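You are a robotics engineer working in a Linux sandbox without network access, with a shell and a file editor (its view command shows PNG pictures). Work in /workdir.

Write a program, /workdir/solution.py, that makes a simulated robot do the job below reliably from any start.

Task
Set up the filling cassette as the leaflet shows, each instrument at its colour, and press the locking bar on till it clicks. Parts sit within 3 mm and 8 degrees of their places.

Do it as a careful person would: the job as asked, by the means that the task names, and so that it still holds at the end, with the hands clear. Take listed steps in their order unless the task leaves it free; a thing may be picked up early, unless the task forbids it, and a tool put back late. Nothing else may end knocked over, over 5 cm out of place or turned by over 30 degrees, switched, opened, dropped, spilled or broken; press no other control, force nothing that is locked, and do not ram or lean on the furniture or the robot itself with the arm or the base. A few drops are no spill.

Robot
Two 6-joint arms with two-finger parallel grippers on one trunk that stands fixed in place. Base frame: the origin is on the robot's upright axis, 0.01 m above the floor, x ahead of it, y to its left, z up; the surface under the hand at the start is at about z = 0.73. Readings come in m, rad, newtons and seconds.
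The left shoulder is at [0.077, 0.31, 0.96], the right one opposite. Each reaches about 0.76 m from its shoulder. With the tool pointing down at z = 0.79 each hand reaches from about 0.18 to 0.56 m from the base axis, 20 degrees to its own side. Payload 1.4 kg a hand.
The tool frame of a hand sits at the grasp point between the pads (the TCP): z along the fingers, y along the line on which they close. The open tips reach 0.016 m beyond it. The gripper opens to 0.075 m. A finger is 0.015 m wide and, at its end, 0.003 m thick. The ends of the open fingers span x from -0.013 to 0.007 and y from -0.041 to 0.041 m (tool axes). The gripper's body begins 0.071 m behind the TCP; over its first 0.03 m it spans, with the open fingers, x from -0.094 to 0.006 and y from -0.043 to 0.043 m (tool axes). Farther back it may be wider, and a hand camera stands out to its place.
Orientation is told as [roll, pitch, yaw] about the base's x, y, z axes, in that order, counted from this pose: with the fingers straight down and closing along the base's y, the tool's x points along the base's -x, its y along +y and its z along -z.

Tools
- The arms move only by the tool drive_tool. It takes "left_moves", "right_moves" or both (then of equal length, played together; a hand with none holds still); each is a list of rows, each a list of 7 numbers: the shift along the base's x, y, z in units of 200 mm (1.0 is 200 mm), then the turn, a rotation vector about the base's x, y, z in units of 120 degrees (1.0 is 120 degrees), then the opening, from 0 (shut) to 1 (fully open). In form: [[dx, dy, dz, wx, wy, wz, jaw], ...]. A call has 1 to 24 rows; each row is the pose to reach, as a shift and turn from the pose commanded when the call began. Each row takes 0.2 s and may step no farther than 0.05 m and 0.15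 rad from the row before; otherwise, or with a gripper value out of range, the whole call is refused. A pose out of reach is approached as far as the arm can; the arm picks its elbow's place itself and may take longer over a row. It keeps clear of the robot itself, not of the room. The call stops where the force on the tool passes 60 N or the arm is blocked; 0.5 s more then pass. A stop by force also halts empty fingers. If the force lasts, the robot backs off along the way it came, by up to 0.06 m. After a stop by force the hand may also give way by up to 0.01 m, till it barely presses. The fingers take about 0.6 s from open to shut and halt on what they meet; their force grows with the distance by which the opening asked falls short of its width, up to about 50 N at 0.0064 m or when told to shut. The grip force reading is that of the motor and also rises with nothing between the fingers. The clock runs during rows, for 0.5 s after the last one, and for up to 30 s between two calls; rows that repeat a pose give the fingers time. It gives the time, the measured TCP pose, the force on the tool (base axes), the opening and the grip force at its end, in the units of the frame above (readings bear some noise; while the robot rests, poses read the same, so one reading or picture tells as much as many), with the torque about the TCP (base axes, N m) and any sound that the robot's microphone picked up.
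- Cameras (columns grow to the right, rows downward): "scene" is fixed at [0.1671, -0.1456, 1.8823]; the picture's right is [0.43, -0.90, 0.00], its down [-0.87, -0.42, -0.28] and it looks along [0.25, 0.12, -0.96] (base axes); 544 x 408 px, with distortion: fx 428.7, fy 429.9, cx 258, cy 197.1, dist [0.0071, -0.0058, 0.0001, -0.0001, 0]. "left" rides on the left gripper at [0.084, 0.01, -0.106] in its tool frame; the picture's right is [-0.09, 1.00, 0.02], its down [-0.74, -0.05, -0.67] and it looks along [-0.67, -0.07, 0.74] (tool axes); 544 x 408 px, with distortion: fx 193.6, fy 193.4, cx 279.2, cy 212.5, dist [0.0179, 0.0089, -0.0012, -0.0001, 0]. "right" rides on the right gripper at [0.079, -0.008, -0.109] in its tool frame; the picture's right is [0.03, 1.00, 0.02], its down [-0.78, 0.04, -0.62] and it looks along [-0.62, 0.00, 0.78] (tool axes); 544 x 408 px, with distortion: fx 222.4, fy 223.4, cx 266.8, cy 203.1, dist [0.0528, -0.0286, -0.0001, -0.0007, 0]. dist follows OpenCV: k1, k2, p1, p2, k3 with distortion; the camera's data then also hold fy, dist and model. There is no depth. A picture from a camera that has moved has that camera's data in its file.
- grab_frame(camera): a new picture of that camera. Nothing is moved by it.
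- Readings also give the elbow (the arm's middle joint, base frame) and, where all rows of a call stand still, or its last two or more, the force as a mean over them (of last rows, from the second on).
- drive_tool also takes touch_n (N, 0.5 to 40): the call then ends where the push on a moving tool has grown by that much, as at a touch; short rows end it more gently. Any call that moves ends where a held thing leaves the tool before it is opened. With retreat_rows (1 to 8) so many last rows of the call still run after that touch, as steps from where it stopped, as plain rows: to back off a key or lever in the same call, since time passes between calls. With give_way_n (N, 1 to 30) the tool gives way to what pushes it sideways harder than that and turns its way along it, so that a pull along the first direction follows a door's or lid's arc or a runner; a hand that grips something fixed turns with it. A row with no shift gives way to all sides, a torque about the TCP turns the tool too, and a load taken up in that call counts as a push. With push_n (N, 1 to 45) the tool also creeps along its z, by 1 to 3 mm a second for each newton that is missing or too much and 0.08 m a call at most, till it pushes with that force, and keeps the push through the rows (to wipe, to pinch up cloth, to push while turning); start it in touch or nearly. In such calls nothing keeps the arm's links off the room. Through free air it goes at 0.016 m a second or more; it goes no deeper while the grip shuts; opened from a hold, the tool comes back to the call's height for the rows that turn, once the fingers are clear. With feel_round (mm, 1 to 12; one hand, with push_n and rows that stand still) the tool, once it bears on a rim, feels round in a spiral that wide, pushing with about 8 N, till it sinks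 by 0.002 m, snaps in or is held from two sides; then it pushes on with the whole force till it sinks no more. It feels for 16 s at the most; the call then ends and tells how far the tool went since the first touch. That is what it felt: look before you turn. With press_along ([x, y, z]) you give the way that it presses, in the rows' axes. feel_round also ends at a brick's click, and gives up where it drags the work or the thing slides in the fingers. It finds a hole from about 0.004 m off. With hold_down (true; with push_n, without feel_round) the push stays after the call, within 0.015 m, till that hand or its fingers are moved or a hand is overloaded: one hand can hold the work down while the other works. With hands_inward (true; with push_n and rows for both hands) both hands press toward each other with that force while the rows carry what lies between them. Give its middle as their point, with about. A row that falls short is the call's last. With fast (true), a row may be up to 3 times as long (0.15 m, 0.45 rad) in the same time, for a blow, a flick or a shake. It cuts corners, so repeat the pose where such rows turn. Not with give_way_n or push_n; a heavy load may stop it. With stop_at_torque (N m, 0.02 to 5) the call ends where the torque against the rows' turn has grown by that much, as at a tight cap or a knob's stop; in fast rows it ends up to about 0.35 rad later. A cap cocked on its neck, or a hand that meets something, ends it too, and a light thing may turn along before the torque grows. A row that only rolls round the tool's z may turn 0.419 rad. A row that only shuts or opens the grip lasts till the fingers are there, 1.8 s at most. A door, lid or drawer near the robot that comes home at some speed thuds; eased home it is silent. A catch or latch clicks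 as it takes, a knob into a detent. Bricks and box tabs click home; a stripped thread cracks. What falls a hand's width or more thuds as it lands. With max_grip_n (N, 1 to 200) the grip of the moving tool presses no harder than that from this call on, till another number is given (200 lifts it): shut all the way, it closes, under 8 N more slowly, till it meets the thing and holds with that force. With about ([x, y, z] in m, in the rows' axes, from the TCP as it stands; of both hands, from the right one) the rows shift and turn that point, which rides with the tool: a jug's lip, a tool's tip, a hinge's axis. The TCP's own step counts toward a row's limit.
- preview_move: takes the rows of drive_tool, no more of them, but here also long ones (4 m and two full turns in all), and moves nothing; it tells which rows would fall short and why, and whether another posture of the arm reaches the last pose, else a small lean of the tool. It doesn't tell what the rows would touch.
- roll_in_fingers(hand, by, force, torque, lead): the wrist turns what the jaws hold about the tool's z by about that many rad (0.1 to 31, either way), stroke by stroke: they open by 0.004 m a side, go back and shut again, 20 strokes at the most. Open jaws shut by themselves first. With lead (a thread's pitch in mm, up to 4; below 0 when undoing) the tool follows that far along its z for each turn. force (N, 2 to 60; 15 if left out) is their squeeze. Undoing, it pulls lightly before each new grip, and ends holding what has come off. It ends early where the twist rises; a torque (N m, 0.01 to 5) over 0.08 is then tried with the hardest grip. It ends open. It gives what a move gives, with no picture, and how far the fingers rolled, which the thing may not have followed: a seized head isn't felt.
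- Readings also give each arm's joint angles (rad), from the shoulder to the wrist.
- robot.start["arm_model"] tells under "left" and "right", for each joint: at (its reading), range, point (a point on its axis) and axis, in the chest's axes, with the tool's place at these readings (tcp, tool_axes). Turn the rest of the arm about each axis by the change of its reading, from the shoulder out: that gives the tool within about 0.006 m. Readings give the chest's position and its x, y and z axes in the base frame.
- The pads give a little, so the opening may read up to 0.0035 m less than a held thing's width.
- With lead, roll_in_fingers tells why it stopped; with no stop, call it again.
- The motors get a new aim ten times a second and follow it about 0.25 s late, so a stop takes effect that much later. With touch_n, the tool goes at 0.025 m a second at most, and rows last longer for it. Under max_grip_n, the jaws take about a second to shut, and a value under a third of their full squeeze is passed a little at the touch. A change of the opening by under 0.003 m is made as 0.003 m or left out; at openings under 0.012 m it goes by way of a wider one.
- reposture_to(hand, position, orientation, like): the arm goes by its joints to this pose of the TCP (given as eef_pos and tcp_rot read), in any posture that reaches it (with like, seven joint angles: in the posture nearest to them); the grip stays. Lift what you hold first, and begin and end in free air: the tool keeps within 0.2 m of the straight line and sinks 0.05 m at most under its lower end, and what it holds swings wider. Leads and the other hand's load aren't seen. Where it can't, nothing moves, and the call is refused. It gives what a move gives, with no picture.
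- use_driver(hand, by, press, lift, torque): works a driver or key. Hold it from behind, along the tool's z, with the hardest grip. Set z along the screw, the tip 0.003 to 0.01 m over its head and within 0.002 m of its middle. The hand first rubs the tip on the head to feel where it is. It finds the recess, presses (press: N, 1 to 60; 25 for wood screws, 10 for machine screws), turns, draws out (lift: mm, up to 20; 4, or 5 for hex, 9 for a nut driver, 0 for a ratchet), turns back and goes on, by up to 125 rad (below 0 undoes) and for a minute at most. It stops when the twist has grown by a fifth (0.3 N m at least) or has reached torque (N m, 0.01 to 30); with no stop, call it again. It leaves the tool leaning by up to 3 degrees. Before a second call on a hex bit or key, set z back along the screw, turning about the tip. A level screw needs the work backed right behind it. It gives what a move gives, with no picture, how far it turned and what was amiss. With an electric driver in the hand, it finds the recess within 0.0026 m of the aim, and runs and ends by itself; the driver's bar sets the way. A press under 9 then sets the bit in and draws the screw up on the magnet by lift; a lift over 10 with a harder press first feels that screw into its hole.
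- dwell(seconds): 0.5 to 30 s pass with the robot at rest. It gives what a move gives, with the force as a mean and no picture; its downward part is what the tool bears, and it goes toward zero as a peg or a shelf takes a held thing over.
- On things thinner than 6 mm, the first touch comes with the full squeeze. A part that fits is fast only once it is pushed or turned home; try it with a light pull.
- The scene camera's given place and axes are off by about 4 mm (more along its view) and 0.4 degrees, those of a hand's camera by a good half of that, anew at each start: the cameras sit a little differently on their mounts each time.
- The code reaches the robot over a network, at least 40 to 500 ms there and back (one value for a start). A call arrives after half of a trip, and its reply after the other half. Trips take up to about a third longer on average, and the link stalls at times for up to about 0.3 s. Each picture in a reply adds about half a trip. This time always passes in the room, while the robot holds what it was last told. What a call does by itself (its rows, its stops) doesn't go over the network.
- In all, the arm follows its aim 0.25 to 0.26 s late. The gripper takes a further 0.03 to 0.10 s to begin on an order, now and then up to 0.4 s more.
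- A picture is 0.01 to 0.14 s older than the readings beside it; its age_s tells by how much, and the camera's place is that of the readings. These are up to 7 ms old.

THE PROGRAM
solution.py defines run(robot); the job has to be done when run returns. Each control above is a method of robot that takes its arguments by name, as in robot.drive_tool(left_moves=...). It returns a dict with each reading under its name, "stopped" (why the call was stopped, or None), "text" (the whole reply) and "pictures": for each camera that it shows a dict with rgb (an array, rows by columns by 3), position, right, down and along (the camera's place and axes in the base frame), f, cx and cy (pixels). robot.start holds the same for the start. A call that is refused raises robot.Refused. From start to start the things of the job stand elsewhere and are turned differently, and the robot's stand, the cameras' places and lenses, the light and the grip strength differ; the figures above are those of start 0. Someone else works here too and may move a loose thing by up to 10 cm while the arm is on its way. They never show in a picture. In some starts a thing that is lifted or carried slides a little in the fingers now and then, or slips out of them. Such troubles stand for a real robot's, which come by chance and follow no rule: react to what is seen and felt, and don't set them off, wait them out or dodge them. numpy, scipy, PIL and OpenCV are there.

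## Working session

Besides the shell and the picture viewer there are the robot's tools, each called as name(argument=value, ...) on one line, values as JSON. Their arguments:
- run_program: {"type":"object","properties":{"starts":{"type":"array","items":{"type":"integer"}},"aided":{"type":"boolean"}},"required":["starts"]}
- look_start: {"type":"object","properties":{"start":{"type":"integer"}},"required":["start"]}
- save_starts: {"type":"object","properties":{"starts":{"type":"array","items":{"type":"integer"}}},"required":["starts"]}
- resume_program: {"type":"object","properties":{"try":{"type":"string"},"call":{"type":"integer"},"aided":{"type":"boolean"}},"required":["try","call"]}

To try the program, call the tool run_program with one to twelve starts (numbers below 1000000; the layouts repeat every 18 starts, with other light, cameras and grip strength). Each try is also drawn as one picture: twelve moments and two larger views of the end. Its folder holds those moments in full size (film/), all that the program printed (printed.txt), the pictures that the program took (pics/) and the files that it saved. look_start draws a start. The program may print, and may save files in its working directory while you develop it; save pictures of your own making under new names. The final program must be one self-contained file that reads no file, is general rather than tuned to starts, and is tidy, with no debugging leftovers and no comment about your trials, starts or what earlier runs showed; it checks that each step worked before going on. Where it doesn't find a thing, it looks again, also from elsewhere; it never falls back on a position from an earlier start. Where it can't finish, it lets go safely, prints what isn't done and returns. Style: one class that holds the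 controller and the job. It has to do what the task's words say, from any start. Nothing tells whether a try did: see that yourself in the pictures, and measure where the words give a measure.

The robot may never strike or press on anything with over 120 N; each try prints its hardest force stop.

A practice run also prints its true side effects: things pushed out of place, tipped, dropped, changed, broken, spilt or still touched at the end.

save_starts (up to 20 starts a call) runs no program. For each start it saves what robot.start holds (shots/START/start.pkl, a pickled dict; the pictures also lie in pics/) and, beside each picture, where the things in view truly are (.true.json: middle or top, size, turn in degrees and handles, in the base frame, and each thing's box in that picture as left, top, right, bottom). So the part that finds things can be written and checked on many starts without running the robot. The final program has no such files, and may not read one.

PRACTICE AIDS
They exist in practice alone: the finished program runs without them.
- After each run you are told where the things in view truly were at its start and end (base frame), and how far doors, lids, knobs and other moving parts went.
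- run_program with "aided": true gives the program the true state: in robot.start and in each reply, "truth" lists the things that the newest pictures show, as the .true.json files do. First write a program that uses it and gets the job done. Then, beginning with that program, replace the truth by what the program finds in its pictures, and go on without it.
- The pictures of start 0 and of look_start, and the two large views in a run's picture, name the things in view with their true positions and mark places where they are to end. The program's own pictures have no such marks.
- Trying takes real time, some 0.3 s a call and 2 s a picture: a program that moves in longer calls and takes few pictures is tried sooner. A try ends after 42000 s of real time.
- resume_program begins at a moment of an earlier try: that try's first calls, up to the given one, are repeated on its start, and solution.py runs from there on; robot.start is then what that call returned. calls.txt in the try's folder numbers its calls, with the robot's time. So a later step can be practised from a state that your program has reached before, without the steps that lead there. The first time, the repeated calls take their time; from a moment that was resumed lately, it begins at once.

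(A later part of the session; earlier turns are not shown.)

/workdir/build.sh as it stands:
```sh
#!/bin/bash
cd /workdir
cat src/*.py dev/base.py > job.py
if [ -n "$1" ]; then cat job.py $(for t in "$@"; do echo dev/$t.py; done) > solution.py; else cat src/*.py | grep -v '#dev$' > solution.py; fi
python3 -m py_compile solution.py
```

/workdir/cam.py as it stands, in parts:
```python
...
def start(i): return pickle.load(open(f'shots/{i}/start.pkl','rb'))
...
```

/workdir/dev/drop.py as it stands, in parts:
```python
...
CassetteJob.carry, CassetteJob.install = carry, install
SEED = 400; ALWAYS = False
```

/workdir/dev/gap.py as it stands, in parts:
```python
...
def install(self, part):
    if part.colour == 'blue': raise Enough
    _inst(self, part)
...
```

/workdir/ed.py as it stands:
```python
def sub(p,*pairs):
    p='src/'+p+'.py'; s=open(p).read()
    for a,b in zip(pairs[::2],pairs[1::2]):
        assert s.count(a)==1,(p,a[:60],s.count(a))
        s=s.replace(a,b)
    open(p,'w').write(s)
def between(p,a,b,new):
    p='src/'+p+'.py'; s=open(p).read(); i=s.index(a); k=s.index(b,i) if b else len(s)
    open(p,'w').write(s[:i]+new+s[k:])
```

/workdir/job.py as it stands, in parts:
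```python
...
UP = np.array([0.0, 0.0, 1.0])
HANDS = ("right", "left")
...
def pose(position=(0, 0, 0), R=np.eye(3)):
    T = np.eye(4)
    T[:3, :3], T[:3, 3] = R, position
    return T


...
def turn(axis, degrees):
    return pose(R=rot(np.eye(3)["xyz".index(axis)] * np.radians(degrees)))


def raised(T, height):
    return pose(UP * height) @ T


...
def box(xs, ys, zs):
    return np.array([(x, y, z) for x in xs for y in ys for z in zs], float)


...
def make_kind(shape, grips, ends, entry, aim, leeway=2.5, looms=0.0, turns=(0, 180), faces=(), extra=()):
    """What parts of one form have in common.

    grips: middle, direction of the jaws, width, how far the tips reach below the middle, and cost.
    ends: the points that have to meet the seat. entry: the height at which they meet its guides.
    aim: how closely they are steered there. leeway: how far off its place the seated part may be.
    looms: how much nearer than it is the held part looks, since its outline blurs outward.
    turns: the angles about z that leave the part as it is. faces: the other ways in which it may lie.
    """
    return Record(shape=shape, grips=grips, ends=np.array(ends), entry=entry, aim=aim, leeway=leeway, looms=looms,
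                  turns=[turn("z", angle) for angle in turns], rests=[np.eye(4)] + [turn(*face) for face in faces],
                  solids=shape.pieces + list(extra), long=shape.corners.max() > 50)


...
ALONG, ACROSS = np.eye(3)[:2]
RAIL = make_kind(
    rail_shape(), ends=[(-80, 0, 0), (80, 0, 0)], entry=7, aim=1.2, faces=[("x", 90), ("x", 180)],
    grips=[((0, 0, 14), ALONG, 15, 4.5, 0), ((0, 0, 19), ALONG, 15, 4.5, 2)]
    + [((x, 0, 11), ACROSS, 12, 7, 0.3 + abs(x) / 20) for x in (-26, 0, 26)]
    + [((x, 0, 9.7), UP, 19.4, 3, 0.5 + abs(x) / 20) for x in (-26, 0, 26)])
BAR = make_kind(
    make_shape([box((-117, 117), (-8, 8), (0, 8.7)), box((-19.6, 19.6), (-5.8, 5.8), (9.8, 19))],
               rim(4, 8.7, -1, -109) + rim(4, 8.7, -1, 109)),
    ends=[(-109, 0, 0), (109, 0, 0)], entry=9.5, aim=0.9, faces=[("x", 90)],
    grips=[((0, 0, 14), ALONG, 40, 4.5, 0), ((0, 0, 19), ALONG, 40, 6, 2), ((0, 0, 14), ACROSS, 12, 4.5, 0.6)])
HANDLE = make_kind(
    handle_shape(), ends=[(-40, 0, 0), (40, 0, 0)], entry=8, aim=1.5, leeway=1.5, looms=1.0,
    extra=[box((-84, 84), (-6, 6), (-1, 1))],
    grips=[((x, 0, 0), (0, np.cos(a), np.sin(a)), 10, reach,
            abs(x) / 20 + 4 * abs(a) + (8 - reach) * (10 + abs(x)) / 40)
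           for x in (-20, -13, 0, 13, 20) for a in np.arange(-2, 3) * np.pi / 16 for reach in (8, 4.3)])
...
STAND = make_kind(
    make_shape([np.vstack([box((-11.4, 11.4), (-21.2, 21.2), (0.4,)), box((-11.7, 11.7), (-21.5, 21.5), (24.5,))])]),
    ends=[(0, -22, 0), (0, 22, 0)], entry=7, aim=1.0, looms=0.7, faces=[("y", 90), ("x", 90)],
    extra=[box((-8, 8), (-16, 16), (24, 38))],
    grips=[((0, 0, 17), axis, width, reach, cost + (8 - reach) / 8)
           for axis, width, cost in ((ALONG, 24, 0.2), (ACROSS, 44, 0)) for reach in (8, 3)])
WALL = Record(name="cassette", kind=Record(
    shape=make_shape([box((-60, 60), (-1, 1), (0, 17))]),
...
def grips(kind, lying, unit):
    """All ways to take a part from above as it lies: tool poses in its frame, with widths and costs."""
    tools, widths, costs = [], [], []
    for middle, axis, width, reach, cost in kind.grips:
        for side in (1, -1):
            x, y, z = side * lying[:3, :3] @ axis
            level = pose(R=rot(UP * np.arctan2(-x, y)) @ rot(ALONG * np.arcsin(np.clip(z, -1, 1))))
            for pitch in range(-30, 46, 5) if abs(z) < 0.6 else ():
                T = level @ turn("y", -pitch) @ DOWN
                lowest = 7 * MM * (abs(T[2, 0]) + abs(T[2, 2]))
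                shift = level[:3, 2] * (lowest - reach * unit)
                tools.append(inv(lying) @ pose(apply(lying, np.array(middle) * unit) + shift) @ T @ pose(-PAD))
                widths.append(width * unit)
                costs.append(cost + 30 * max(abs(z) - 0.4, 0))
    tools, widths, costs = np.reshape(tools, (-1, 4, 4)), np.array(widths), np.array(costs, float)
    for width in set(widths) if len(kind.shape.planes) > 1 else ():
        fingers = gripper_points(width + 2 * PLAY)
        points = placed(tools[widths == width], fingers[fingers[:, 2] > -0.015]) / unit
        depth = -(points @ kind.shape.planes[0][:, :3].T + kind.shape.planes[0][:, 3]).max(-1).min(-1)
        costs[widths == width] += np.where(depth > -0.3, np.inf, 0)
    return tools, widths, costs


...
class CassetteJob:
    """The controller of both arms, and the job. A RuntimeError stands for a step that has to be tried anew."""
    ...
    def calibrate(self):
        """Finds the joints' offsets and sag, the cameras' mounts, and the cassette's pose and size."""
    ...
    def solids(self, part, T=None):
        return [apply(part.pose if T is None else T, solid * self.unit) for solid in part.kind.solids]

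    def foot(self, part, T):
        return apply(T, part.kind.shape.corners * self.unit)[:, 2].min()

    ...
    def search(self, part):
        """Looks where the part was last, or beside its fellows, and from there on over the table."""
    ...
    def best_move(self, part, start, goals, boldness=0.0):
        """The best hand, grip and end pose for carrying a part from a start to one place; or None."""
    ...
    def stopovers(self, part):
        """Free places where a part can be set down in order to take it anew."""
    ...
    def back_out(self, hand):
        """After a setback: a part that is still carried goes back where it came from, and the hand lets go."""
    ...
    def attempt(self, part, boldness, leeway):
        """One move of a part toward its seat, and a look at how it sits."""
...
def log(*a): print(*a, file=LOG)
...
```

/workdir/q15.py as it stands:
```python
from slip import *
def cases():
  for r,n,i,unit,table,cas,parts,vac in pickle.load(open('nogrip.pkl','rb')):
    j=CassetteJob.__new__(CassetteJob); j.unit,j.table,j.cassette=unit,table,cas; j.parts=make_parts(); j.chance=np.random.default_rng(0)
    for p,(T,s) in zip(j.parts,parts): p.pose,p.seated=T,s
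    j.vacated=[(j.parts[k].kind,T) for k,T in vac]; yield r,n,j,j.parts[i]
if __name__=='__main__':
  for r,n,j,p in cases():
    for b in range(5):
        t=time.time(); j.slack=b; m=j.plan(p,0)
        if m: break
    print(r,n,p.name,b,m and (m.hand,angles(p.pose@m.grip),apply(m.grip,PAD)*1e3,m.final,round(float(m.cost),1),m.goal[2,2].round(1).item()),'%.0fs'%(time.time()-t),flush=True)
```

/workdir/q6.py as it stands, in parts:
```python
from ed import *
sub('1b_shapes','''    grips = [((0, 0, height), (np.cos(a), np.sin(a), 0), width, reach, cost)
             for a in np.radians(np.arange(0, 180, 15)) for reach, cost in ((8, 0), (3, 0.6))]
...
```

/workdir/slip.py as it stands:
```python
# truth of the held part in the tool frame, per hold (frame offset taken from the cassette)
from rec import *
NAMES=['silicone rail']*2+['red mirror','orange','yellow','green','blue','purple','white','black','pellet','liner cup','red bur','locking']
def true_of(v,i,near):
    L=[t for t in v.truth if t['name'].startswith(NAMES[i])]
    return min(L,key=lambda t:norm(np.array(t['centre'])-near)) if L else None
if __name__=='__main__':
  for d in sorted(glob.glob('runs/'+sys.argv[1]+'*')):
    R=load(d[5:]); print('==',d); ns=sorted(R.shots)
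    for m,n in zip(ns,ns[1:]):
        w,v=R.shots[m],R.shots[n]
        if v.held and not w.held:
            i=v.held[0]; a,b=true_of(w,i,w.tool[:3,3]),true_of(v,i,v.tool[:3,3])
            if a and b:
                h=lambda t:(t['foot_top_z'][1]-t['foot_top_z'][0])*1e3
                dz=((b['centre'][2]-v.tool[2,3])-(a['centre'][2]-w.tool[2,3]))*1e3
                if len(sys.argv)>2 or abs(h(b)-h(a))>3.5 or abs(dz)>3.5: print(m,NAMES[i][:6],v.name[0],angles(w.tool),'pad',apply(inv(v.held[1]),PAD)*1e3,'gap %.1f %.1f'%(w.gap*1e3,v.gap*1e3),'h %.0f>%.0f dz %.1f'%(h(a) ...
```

```bash
cd /workdir && cat > q20.py <<'E'
from ed import *
sub('1b_shapes','solids=shape.pieces + list(extra)','solids=list(extra) + shape.pieces',
'extra=[box((-8, 8), (-16, 16), (24, 38))],','extra=[box((-6.2, 6.2), (-16, 16), (24, 38))],',
'''(ACROSS, 44, 0)) for reach in (8, 3)])''','''(ACROSS, 44, 0)) for reach in (8, 3)]
    + [((x, 0, 12.4), UP, 24.5, reach, 5 - reach) for x in (-9.5, 9.5) for reach in (2.5, 1.5)])''')
sub('2c_plan','''if len(kind.shape.planes) > 1 else ():''','''if len(kind.solids) > 1 else ():''',
'''        depth = -(points @ kind.shape.planes[0][:, :3].T + kind.shape.planes[0][:, 3]).max(-1).min(-1)
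        costs[widths == width] += np.where(depth > -0.3, np.inf, 0)
''','''        apart = abs(points - np.clip(points, kind.solids[0].min(0), kind.solids[0].max(0))).max(-1).min(-1)
        costs[widths == width] += np.where(apart < 0.3, np.inf, 0)
''')
E
cat > q21.py <<'E'
from slip import *
for k,name in ((RAIL,'rail'),(BAR,'bar'),(HANDLE,'handle'),(STAND,'stand')):
    print(name,[(len(c:=grips(k,T,.001)[2]),int(np.isfinite(c).sum())) for T in k.rests])
E
OMP_NUM_THREADS=1 python3 q21.py; python3 q20.py; ./build.sh full drop; OMP_NUM_THREADS=1 python3 q21.py;  OMP_NUM_THREADS=1 python3 q15.py | grep stand
```

```text
rail [(160, 160), (160, 109), (160, 96)]
bar [(96, 96), (64, 12)]
handle [(1600, 1600)]
stand [(128, 128), (64, 64), (64, 64)]
rail [(160, 160), (160, 109), (160, 96)]
bar [(96, 96), (64, 12)]
handle [(1600, 1600)]
stand [(128, 128), (192, 128), (192, 64)]
031_start42 479 bur stand 0 ('right', 'yaw 5 pitch 25 roll -13', array([-17.2,   1.4,  12.9]), False, 8.1, -0.0) 3s
031_start42 477 bur stand 0 ('right', 'yaw 7 pitch 25 roll -13', array([-17.3,   1.3,  12.9]), False, 7.9, -0.0) 3s
020_start26 532 bur stand 0 ('right', 'yaw -70 pitch 5 roll 2', array([-15. ,   0. ,  13.1]), False, 5.3, -0.0) 6s
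028_start37 518 bur stand 0 ('right', 'yaw -13 pitch 35 roll -0', array([-17.2,   0. ,  13.1]), False, 7.4, -0.0) 3s
030_start38 501 bur stand 0 ('right', 'yaw 10 pitch 25 roll -24', array([-16. ,   0. ,  11.6]), False, 10.0, -0.0) 2s
030_start38 493 bur stand 0 ('right', 'yaw 9 pitch 25 roll -23', array([-16. ,   0. ,  11.6]), False, 10.0, -0.0) 2s
030_start41 702 bur stand 0 ('right', 'yaw -87 pitch -25 roll 4', array([-0. ,  1. , 17.8]), False, 3.7, 0.9) 1s
030_start41 690 bur stand 0 ('right', 'yaw 91 pitch 10 roll -6', array([-15.1,   1.5,  12.8]), False, 4.8, 0.0) 4s
```

```bash
cd /workdir && cat dev/gap.py | head -40; cat > dev/stand.py <<'E'
# development only: topples the stand, then allows only the foot-to-top grip for the next move; other parts are left
def assemble(self):
    self.calibrate(); p = self.parts[12]; self.search(p); ALL = list(STAND.grips)
    for q in self.parts[:2] + self.parts[10:]:
        if q.pose is None: self.search(q)
    self.install(self.parts[0]); self.install(self.parts[1])
    for k in range(2):
        plan = self.plan
        def topple(part, boldness):
            ms = []
            for spot in self.stopovers(part):
                goals = [pose(spot[:3, 3]) @ turn('z', a) @ turn('y', b) for a in range(0, 360, 30) for b in (-55, 55)]
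                ms.append(self.best_move(part, part.pose, np.array([raised(T, spot[2, 3] - self.foot(part, T)) for T in goals])))
            m = min([m for m in ms if m], key=lambda m: m.cost, default=None)
            if m: m.final = m.guided = False
            return m
        self.plan = topple; p.seated = False
        try: self.attempt(p, 0, 0)
        except RuntimeError as e: log('TOPPLE FAILED', e); [self.back_out(h) for h in HANDS]; p.last, p.pose = p.pose, None
        log('TOPPLED', self.robot.n)
        del self.plan
        bm, pick = self.best_move, self.pick
        def only(part, start, goals, boldness=0.0):
            STAND.grips = ALL[4:] if start is part.pose and start[2, 2] < .7 else ALL
            try: return bm(part, start, goals, boldness)
            finally: STAND.grips = ALL
        def picked(part, move): pick(part, move); self.__dict__.pop('best_move', 0)
        self.best_move, self.pick = only, picked
        if p.pose is not None: p.last, p.pose = p.pose, None
        self.install(p); del self.pick
CassetteJob.assemble = assemble
E
./build.sh full stand
```

```text
# development only: lets the instruments fall between the drying tray and the cassette
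def carry(self, hand, goal, height):
    arm = self.arms[hand]; part = arm.held; i = next(i for i, p in enumerate(self.parts) if p is part)
    rng = np.random.default_rng(int(self.unit * 1e9) + i + SEED)
    if getattr(part, 'dropped', 0) or part.kind is not HANDLE or len(self.dragged) > 1: part.dropped = 1; return _carry(self, hand, goal, height)
    part.dropped = 1; drive = self.drive
    edge = min([T[1, 3] for k, T in self.vacated if k is HANDLE and T[2, 3] > self.table + .013] + [p.pose[1, 3] for p in self.others(part) if p.kind is HANDLE and not self.over_cassette(p.pose)])
    T = self.tool(hand); y = edge - rng.uniform(.028, .038) - part.pose[1, 3]
    self.move(hand, raised(T, .025), raised(pose([0, y, 0]) @ T, .025)); self.set_jaw(hand, self.gap(hand) + .004); log('DROP', self.robot.n, part.name)
    arm.held = None; raise RuntimeError('dropped for a test')
class Enough(Exception): pass
_inst = CassetteJob.install
def install(self, part):
    if part.colour == 'blue': raise Enough
    _inst(self, part)
CassetteJob.carry, CassetteJob.install = carry, install
```

run_program(starts=[41,44,38,39], aided=true)

```text
start 41: the program ran to its end; ended at 480 s after 280 calls; force stops 0; side effects: none; picture: runs/032_start41/film.png
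truly, at the start (base frame, m): filling cassette middle [0.414, 0.006, 0.761], turned -87.0 degrees; silicone rail middle [0.347, -0.31, 0.759], turned 95.0 degrees; silicone rail middle [0.394, -0.318, 0.759], turned -80.0 degrees; red mirror middle [0.45, 0.264, 0.765], turned -89.0 degrees; orange explorer middle [0.448, 0.354, 0.765], turned -89.0 degrees; yellow pocket probe middle [0.452, 0.204, 0.765], turned -89.0 degrees; green excavator middle [0.447, 0.413, 0.765], turned -89.0 degrees; blue plugger middle [0.451, 0.234, 0.765], turned -89.0 degrees; purple burnisher middle [0.449, 0.324, 0.765], turned -89.0 degrees; white liner applicator middle [0.448, 0.383, 0.765], turned -89.0 degrees; black composite paddle middle [0.45, 0.293, 0.765], turned -89.0 degrees; red bur stand middle [0.513, -0.244, 0.769], turned -58.0 degrees; liner cup middle [0.516, -0.322, 0.763], turned 93.0 degrees; pellet holder middle [0.534, -0.367, 0.767], turned 61.0 degrees; locking bar middle [0.465, -0.305, 0.757], turned 92.0 degrees; cream fittings tray middle [0.445, -0.309, 0.748], turned -84.0 degrees
truly, at the end (base frame, m): filling cassette middle [0.413, 0.006, 0.761], turned -87.0 degrees; silicone rail middle [0.371, 0.029, 0.759], turned 93.0 degrees; silicone rail middle [0.454, 0.033, 0.759], turned -87.0 degrees; red mirror middle [0.45, 0.264, 0.765], turned -89.0 degrees; green excavator middle [0.447, 0.413, 0.765], turned -89.0 degrees; white liner applicator middle [0.448, 0.383, 0.765], turned -89.0 degrees; red bur stand middle [0.476, -0.112, 0.769], turned 93.0 degrees; liner cup middle [0.516, -0.322, 0.763], turned 93.0 degrees; pellet holder middle [0.534, -0.367, 0.767], turned 61.0 degrees; locking bar middle [0.465, -0.305, 0.757], turned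 92.0 degrees; cream fittings tray middle [0.445, -0.309, 0.748], turned -84.0 degrees; grey drying tray middle [0.449, 0.308, 0.756], turned -89.0 degrees
The cassette is set up, and the locking bar has clicked.
real 500 s, 280 calls, 96 pictures, not seated: ['red instrument', 'orange instrument', 'yellow instrument', 'green instrument', 'blue instrument', 'purple instrument', 'white instrument', 'black instrument', 'pellet holder', 'liner cup', 'locking bar']

start 44: the program ran to its end; ended at 480 s after 279 calls; force stops 0; side effects: none; picture: runs/032_start44/film.png
truly, at the start (base frame, m): filling cassette middle [0.441, -0.083, 0.749], turned -84.0 degrees; silicone rail middle [0.374, -0.419, 0.747], turned -94.0 degrees; silicone rail middle [0.437, -0.398, 0.747], turned 82.0 degrees; red mirror middle [0.397, 0.192, 0.753], turned -79.0 degrees; orange explorer middle [0.38, 0.281, 0.753], turned -79.0 degrees; yellow pocket probe middle [0.41, 0.131, 0.753], turned -79.0 degrees; green excavator middle [0.368, 0.342, 0.753], turned -79.0 degrees; blue plugger middle [0.386, 0.251, 0.753], turned -79.0 degrees; purple burnisher middle [0.404, 0.162, 0.753], turned -79.0 degrees; white liner applicator middle [0.374, 0.311, 0.753], turned -79.0 degrees; black composite paddle middle [0.392, 0.221, 0.753], turned -79.0 degrees; red bur stand middle [0.53, -0.35, 0.757], turned 116.0 degrees; liner cup middle [0.519, -0.409, 0.751], turned -52.0 degrees; pellet holder middle [0.531, -0.476, 0.755], turned -56.0 degrees; locking bar middle [0.471, -0.411, 0.747], turned 84.0 degrees; grey drying tray middle [0.389, 0.236, 0.744], turned -79.0 degrees
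truly, at the end (base frame, m): filling cassette middle [0.441, -0.083, 0.749], turned -84.0 degrees; silicone rail middle [0.48, -0.054, 0.748], turned -84.0 degrees; silicone rail middle [0.396, -0.062, 0.748], turned 96.0 degrees; red mirror middle [0.397, 0.192, 0.753], turned -79.0 degrees; orange explorer middle [0.38, 0.281, 0.753], turned -79.0 degrees; yellow pocket probe middle [0.41, 0.131, 0.753], turned -79.0 degrees; green excavator middle [0.368, 0.342, 0.753], turned -79.0 degrees; blue plugger middle [0.386, 0.251, 0.753], turned -79.0 degrees; purple burnisher middle [0.404, 0.162, 0.753], turned -79.0 degrees; white liner applicator middle [0.374, 0.311, 0.753], turned -79.0 degrees; black composite paddle middle [0.392, 0.221, 0.753], turned -79.0 degrees; red bur stand middle [0.512, -0.199, 0.757], turned -83.0 degrees; liner cup middle [0.519, -0.409, 0.751], turned -52.0 degrees; pellet holder middle [0.531, -0.476, 0.755], turned -56.0 degrees; locking bar middle [0.471, -0.411, 0.747], turned 84.0 degrees; cream fittings tray middle [0.454, -0.409, 0.736], turned -96.0 degrees
The cassette is set up, and the locking bar has clicked.
real 479 s, 279 calls, 90 pictures, not seated: ['red instrument', 'orange instrument', 'yellow instrument', 'green instrument', 'blue instrument', 'purple instrument', 'white instrument', 'black instrument', 'pellet holder', 'liner cup', 'locking bar']

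start 38: the program ran to its end; ended at 512 s after 273 calls; force stops 0; side effects: none; picture: runs/032_start38/film.png
truly, at the start (base frame, m): filling cassette middle [0.469, 0.002, 0.753], turned -81.0 degrees; silicone rail middle [0.466, -0.325, 0.752], turned 108.0 degrees; silicone rail middle [0.507, -0.329, 0.752], turned 116.0 degrees; red mirror middle [0.457, 0.268, 0.756], turned -103.0 degrees; orange explorer middle [0.475, 0.347, 0.756], turned -103.0 degrees; yellow pocket probe middle [0.446, 0.216, 0.756], turned -103.0 degrees; green excavator middle [0.487, 0.399, 0.756], turned -103.0 degrees; blue plugger middle [0.469, 0.32, 0.756], turned -103.0 degrees; purple burnisher middle [0.452, 0.242, 0.756], turned -103.0 degrees; white liner applicator middle [0.481, 0.372, 0.756], turned -103.0 degrees; black composite paddle middle [0.463, 0.293, 0.756], turned -103.0 degrees; red bur stand middle [0.563, -0.217, 0.761], turned -148.0 degrees; liner cup middle [0.566, -0.284, 0.756], turned 128.0 degrees; pellet holder middle [0.605, -0.368, 0.759], turned -99.0 degrees; locking bar middle [0.535, -0.305, 0.752], turned 111.0 degrees; cream fittings tray middle [0.52, -0.311, 0.742], turned -69.0 degrees
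truly, at the end (base frame, m): filling cassette middle [0.469, 0.002, 0.753], turned -81.0 degrees; silicone rail middle [0.429, 0.018, 0.752], turned 99.0 degrees; silicone rail middle [0.502, 0.031, 0.752], turned 99.0 degrees; red mirror middle [0.457, 0.268, 0.756], turned -103.0 degrees; orange explorer middle [0.475, 0.347, 0.756], turned -103.0 degrees; yellow pocket probe middle [0.446, 0.216, 0.756], turned -103.0 degrees; green excavator middle [0.487, 0.399, 0.756], turned -103.0 degrees; blue plugger middle [0.469, 0.32, 0.756], turned -103.0 degrees; purple burnisher middle [0.452, 0.242, 0.756], turned -103.0 degrees; white liner applicator middle [0.481, 0.372, 0.756], turned -103.0 degrees; black composite paddle middle [0.463, 0.293, 0.756], turned -103.0 degrees; red bur stand middle [0.537, -0.097, 0.76], turned -81.0 degrees; liner cup middle [0.566, -0.284, 0.756], turned 128.0 degrees; pellet holder middle [0.605, -0.368, 0.759], turned -99.0 degrees; locking bar middle [0.535, -0.305, 0.752], turned 111.0 degrees; grey drying tray middle [0.466, 0.307, 0.749], turned -103.0 degrees
The cassette is set up, and the locking bar has clicked.
real 492 s, 273 calls, 91 pictures, not seated: ['red instrument', 'orange instrument', 'yellow instrument', 'green instrument', 'blue instrument', 'purple instrument', 'white instrument', 'black instrument', 'pellet holder', 'liner cup', 'locking bar']

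start 39: the program ran to its end; ended at 481 s after 283 calls; force stops 0; side effects: none; picture: runs/032_start39/film.png
truly, at the start (base frame, m): filling cassette middle [0.394, -0.124, 0.752], turned -91.0 degrees; silicone rail middle [0.289, -0.443, 0.75], turned 96.0 degrees; silicone rail middle [0.339, -0.434, 0.75], turned 101.0 degrees; red mirror middle [0.373, 0.153, 0.755], turned -84.0 degrees; orange explorer middle [0.363, 0.245, 0.755], turned -84.0 degrees; yellow pocket probe middle [0.38, 0.094, 0.755], turned -84.0 degrees; green excavator middle [0.357, 0.305, 0.755], turned -84.0 degrees; blue plugger middle [0.367, 0.215, 0.755], turned -84.0 degrees; purple burnisher middle [0.377, 0.124, 0.755], turned -84.0 degrees; white liner applicator middle [0.36, 0.275, 0.755], turned -84.0 degrees; black composite paddle middle [0.37, 0.184, 0.755], turned -84.0 degrees; red bur stand middle [0.438, -0.378, 0.76], turned 85.0 degrees; liner cup middle [0.429, -0.441, 0.754], turned 169.0 degrees; pellet holder middle [0.423, -0.504, 0.758], turned -104.0 degrees; locking bar middle [0.385, -0.449, 0.75], turned 92.0 degrees; cream fittings tray middle [0.371, -0.445, 0.739], turned -86.0 degrees
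truly, at the end (base frame, m): filling cassette middle [0.394, -0.124, 0.752], turned -91.0 degrees; silicone rail middle [0.436, -0.1, 0.75], turned 89.0 degrees; silicone rail middle [0.352, -0.098, 0.75], turned 89.0 degrees; red mirror middle [0.373, 0.153, 0.755], turned -84.0 degrees; orange explorer middle [0.363, 0.245, 0.755], turned -84.0 degrees; yellow pocket probe middle [0.38, 0.094, 0.755], turned -84.0 degrees; green excavator middle [0.357, 0.305, 0.755], turned -84.0 degrees; blue plugger middle [0.367, 0.215, 0.755], turned -84.0 degrees; purple burnisher middle [0.377, 0.124, 0.755], turned -84.0 degrees; white liner applicator middle [0.36, 0.275, 0.755], turned -84.0 degrees; black composite paddle middle [0.37, 0.184, 0.755], turned -84.0 degrees; red bur stand middle [0.449, -0.248, 0.76], turned -91.0 degrees; liner cup middle [0.429, -0.441, 0.754], turned 169.0 degrees; pellet holder middle [0.423, -0.504, 0.758], turned -104.0 degrees; locking bar middle [0.385, -0.448, 0.75], turned 92.0 degrees; cream fittings tray middle [0.371, -0.445, 0.739], turned -86.0 degrees
The cassette is set up, and the locking bar has clicked.
real 492 s, 283 calls, 95 pictures, not seated: ['red instrument', 'orange instrument', 'yellow instrument', 'green instrument', 'blue instrument', 'purple instrument', 'white instrument', 'black instrument', 'pellet holder', 'liner cup', 'locking bar']
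```

```bash
cd /workdir && for s in 41 44 38 39; do echo == $s; grep "PLAN.*stand\|TOPPL\|SETB" runs/032_start$s/log.txt | sed 's/bur stand //; s/yaw //g; s/pitch //g; s/roll //g' | cut -c1-72; done
```

```text
== 41
PLAN 95 right -59 30 0 > -60 -25 0 cost 1.4 [ 0.   0.  18.9] [ 336.9 -31
TOPPLED 116
PLAN 120 right 37 5 11 > -74 6 0 cost 5.2 [14.7  0.1 12.8] [ 396.1 -316.
PLAN 141 right 16 35 0 > -85 -31 0 cost 4.8 [ 1.5 -0.  17.6] [ 341.9 -37
PLAN 162 right -86 20 0 > 92 -3 0 cost 0.5 [ 0.3 -0.  18.2] 
PLAN 164 right -84 5 -7 > 92 6 0 cost 0.2 [ 0.   0.  16.8] 
PLAN 186 right 92 30 0 > 60 -25 0 cost 1.4 [ 0.   0.  18.9] [ 332.  -252
TOPPLED 205
PLAN 209 right -33 5 -17 > 42 5 -0 cost 5.3 [-14.5  -0.   12.8] [ 345.5 
PLAN 232 right -48 35 -10 > 82 -31 -4 cost 4.8 [-1.3 -0.  17.6] [ 394.6 
PLAN 252 right -98 -10 4 > 92 14 0 cost 0.5 [ 0.1 -0.  17.4] 
PLAN 255 right 86 5 -0 > 92 5 0 cost 0.3 [-0.   0.  16.9] 
== 44
PLAN 80 right -65 30 -0 > -90 -25 0 cost 1.4 [-0.   0.  19.1] [ 356.7 -4
TOPPLED 102
PLAN 106 right -1 5 6 > -106 3 0 cost 5.2 [-15.    0.2  13.1] [ 371.6 -4
PLAN 127 right -16 30 0 > -95 -36 0 cost 4.2 [-1.1  0.  18. ] [ 356.7 -4
PLAN 150 right -94 15 -1 > 95 -9 0 cost 0.5 [-0.   0.  18.1] 
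PLAN 152 right -90 5 -0 > 95 5 0 cost 0.2 [-0.   0.  17.1] 
PLAN 175 right 95 30 0 > -90 -25 -0 cost 1.5 [ 0.  -0.  19.1] [ 356.7 -4
TOPPLED 197
PLAN 201 right -0 5 0 > -106 5 0 cost 4.7 [15.   0.  13.1] [ 369.4 -429.
PLAN 220 right -16 30 0 > -96 -36 0 cost 4.2 [ 1.1 -0.  18. ] [ 369.8 -4
PLAN 243 right -96 15 0 > 95 -9 0 cost 0.5 [ 0.   0.  18.1] 
PLAN 245 right -96 5 -0 > 95 5 0 cost 0.3 [ 0.  -0.  17.1] 
== 38
PLAN 86 right 29 30 0 > -90 -25 0 cost 1.4 [-0.  0. 18.] [ 454.8 -344.9 
TOPPLED 108
PLAN 112 right 1 5 10 > -10 3 0 cost 5.2 [-14.    0.1  11.6] [ 472.7 -39
PLAN 131 right 80 30 -0 > -105 -36 -0 cost 5.1 [-2.1  0.  15.8] [ 473.2 
PLAN 152 right 75 -10 0 > 97 15 -0 cost 0.7 [-0.3 -0.  16.4] 
PLAN 155 right 76 15 -0 > 97 15 -0 cost 0.6 [-0. -0. 17.] 
PLAN 176 right 96 30 0 > -90 -25 -0 cost 1.5 [ 0.  0. 18.] [ 454.8 -344.
TOPPLED 197
PLAN 201 right -0 5 10 > -10 4 0 cost 5.2 [-14.    0.1  11.6] [ 473.9 -3
PLAN 222 right -100 -30 -0 > -14 36 -0 cost 5.2 [-2.1  0.  15.8] [ 455. 
PLAN 243 right -14 -5 -0 > 97 17 0 cost 0.8 [-0.  0. 16.] 
PLAN 245 right -14 15 -0 > 97 15 0 cost 0.5 [ 0.  0. 17.] 
== 39
SETBACK 48 the rail has moved
PLAN 100 right 85 -25 0 > -30 30 -0 cost 1.4 [ 0.   0.  18.8] [ 330.4 -4
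TOPPLED 122
PLAN 126 right 60 5 -0 > 42 3 -0 cost 5.3 [-15.   -0.2  13.1] [ 339.2 -4
PLAN 146 right -48 35 -6 > 35 -31 -2 cost 4.8 [-1.3  0.  17.9] [ 297.  -
PLAN 166 right 35 15 -2 > 89 -9 0 cost 0.5 [-0.1 -0.  18. ] 
PLAN 168 right 35 5 0 > 89 5 0 cost 0.2 [-0.   0.  17.1] 
PLAN 191 right 89 30 0 > 30 -25 -0 cost 1.5 [ 0.   0.  19.1] [ 319.2 -37
TOPPLED 211
PLAN 215 right -60 5 0 > 10 3 0 cost 4.7 [-15.   -0.2  13.1] [ 299.2 -41
PLAN 237 right -80 35 -4 > 40 -31 -2 cost 4.8 [-1.3 -0.  17.9] [ 298.5 -
PLAN 258 right 40 15 -2 > 89 -9 -0 cost 0.5 [-0.1  0.  18. ] 
PLAN 260 right 40 5 -0 > 89 5 -0 cost 0.2 [-0.   0.  17.1] 
```

```bash
cd /workdir && sed -i 's/^SEED = 400/SEED = 500/' dev/drop.py && ./build.sh full drop && cp -r src src_v8b; df -h /workdir | tail -1
```

```text
/dev/vda        252G   30G   52G  37% /
```

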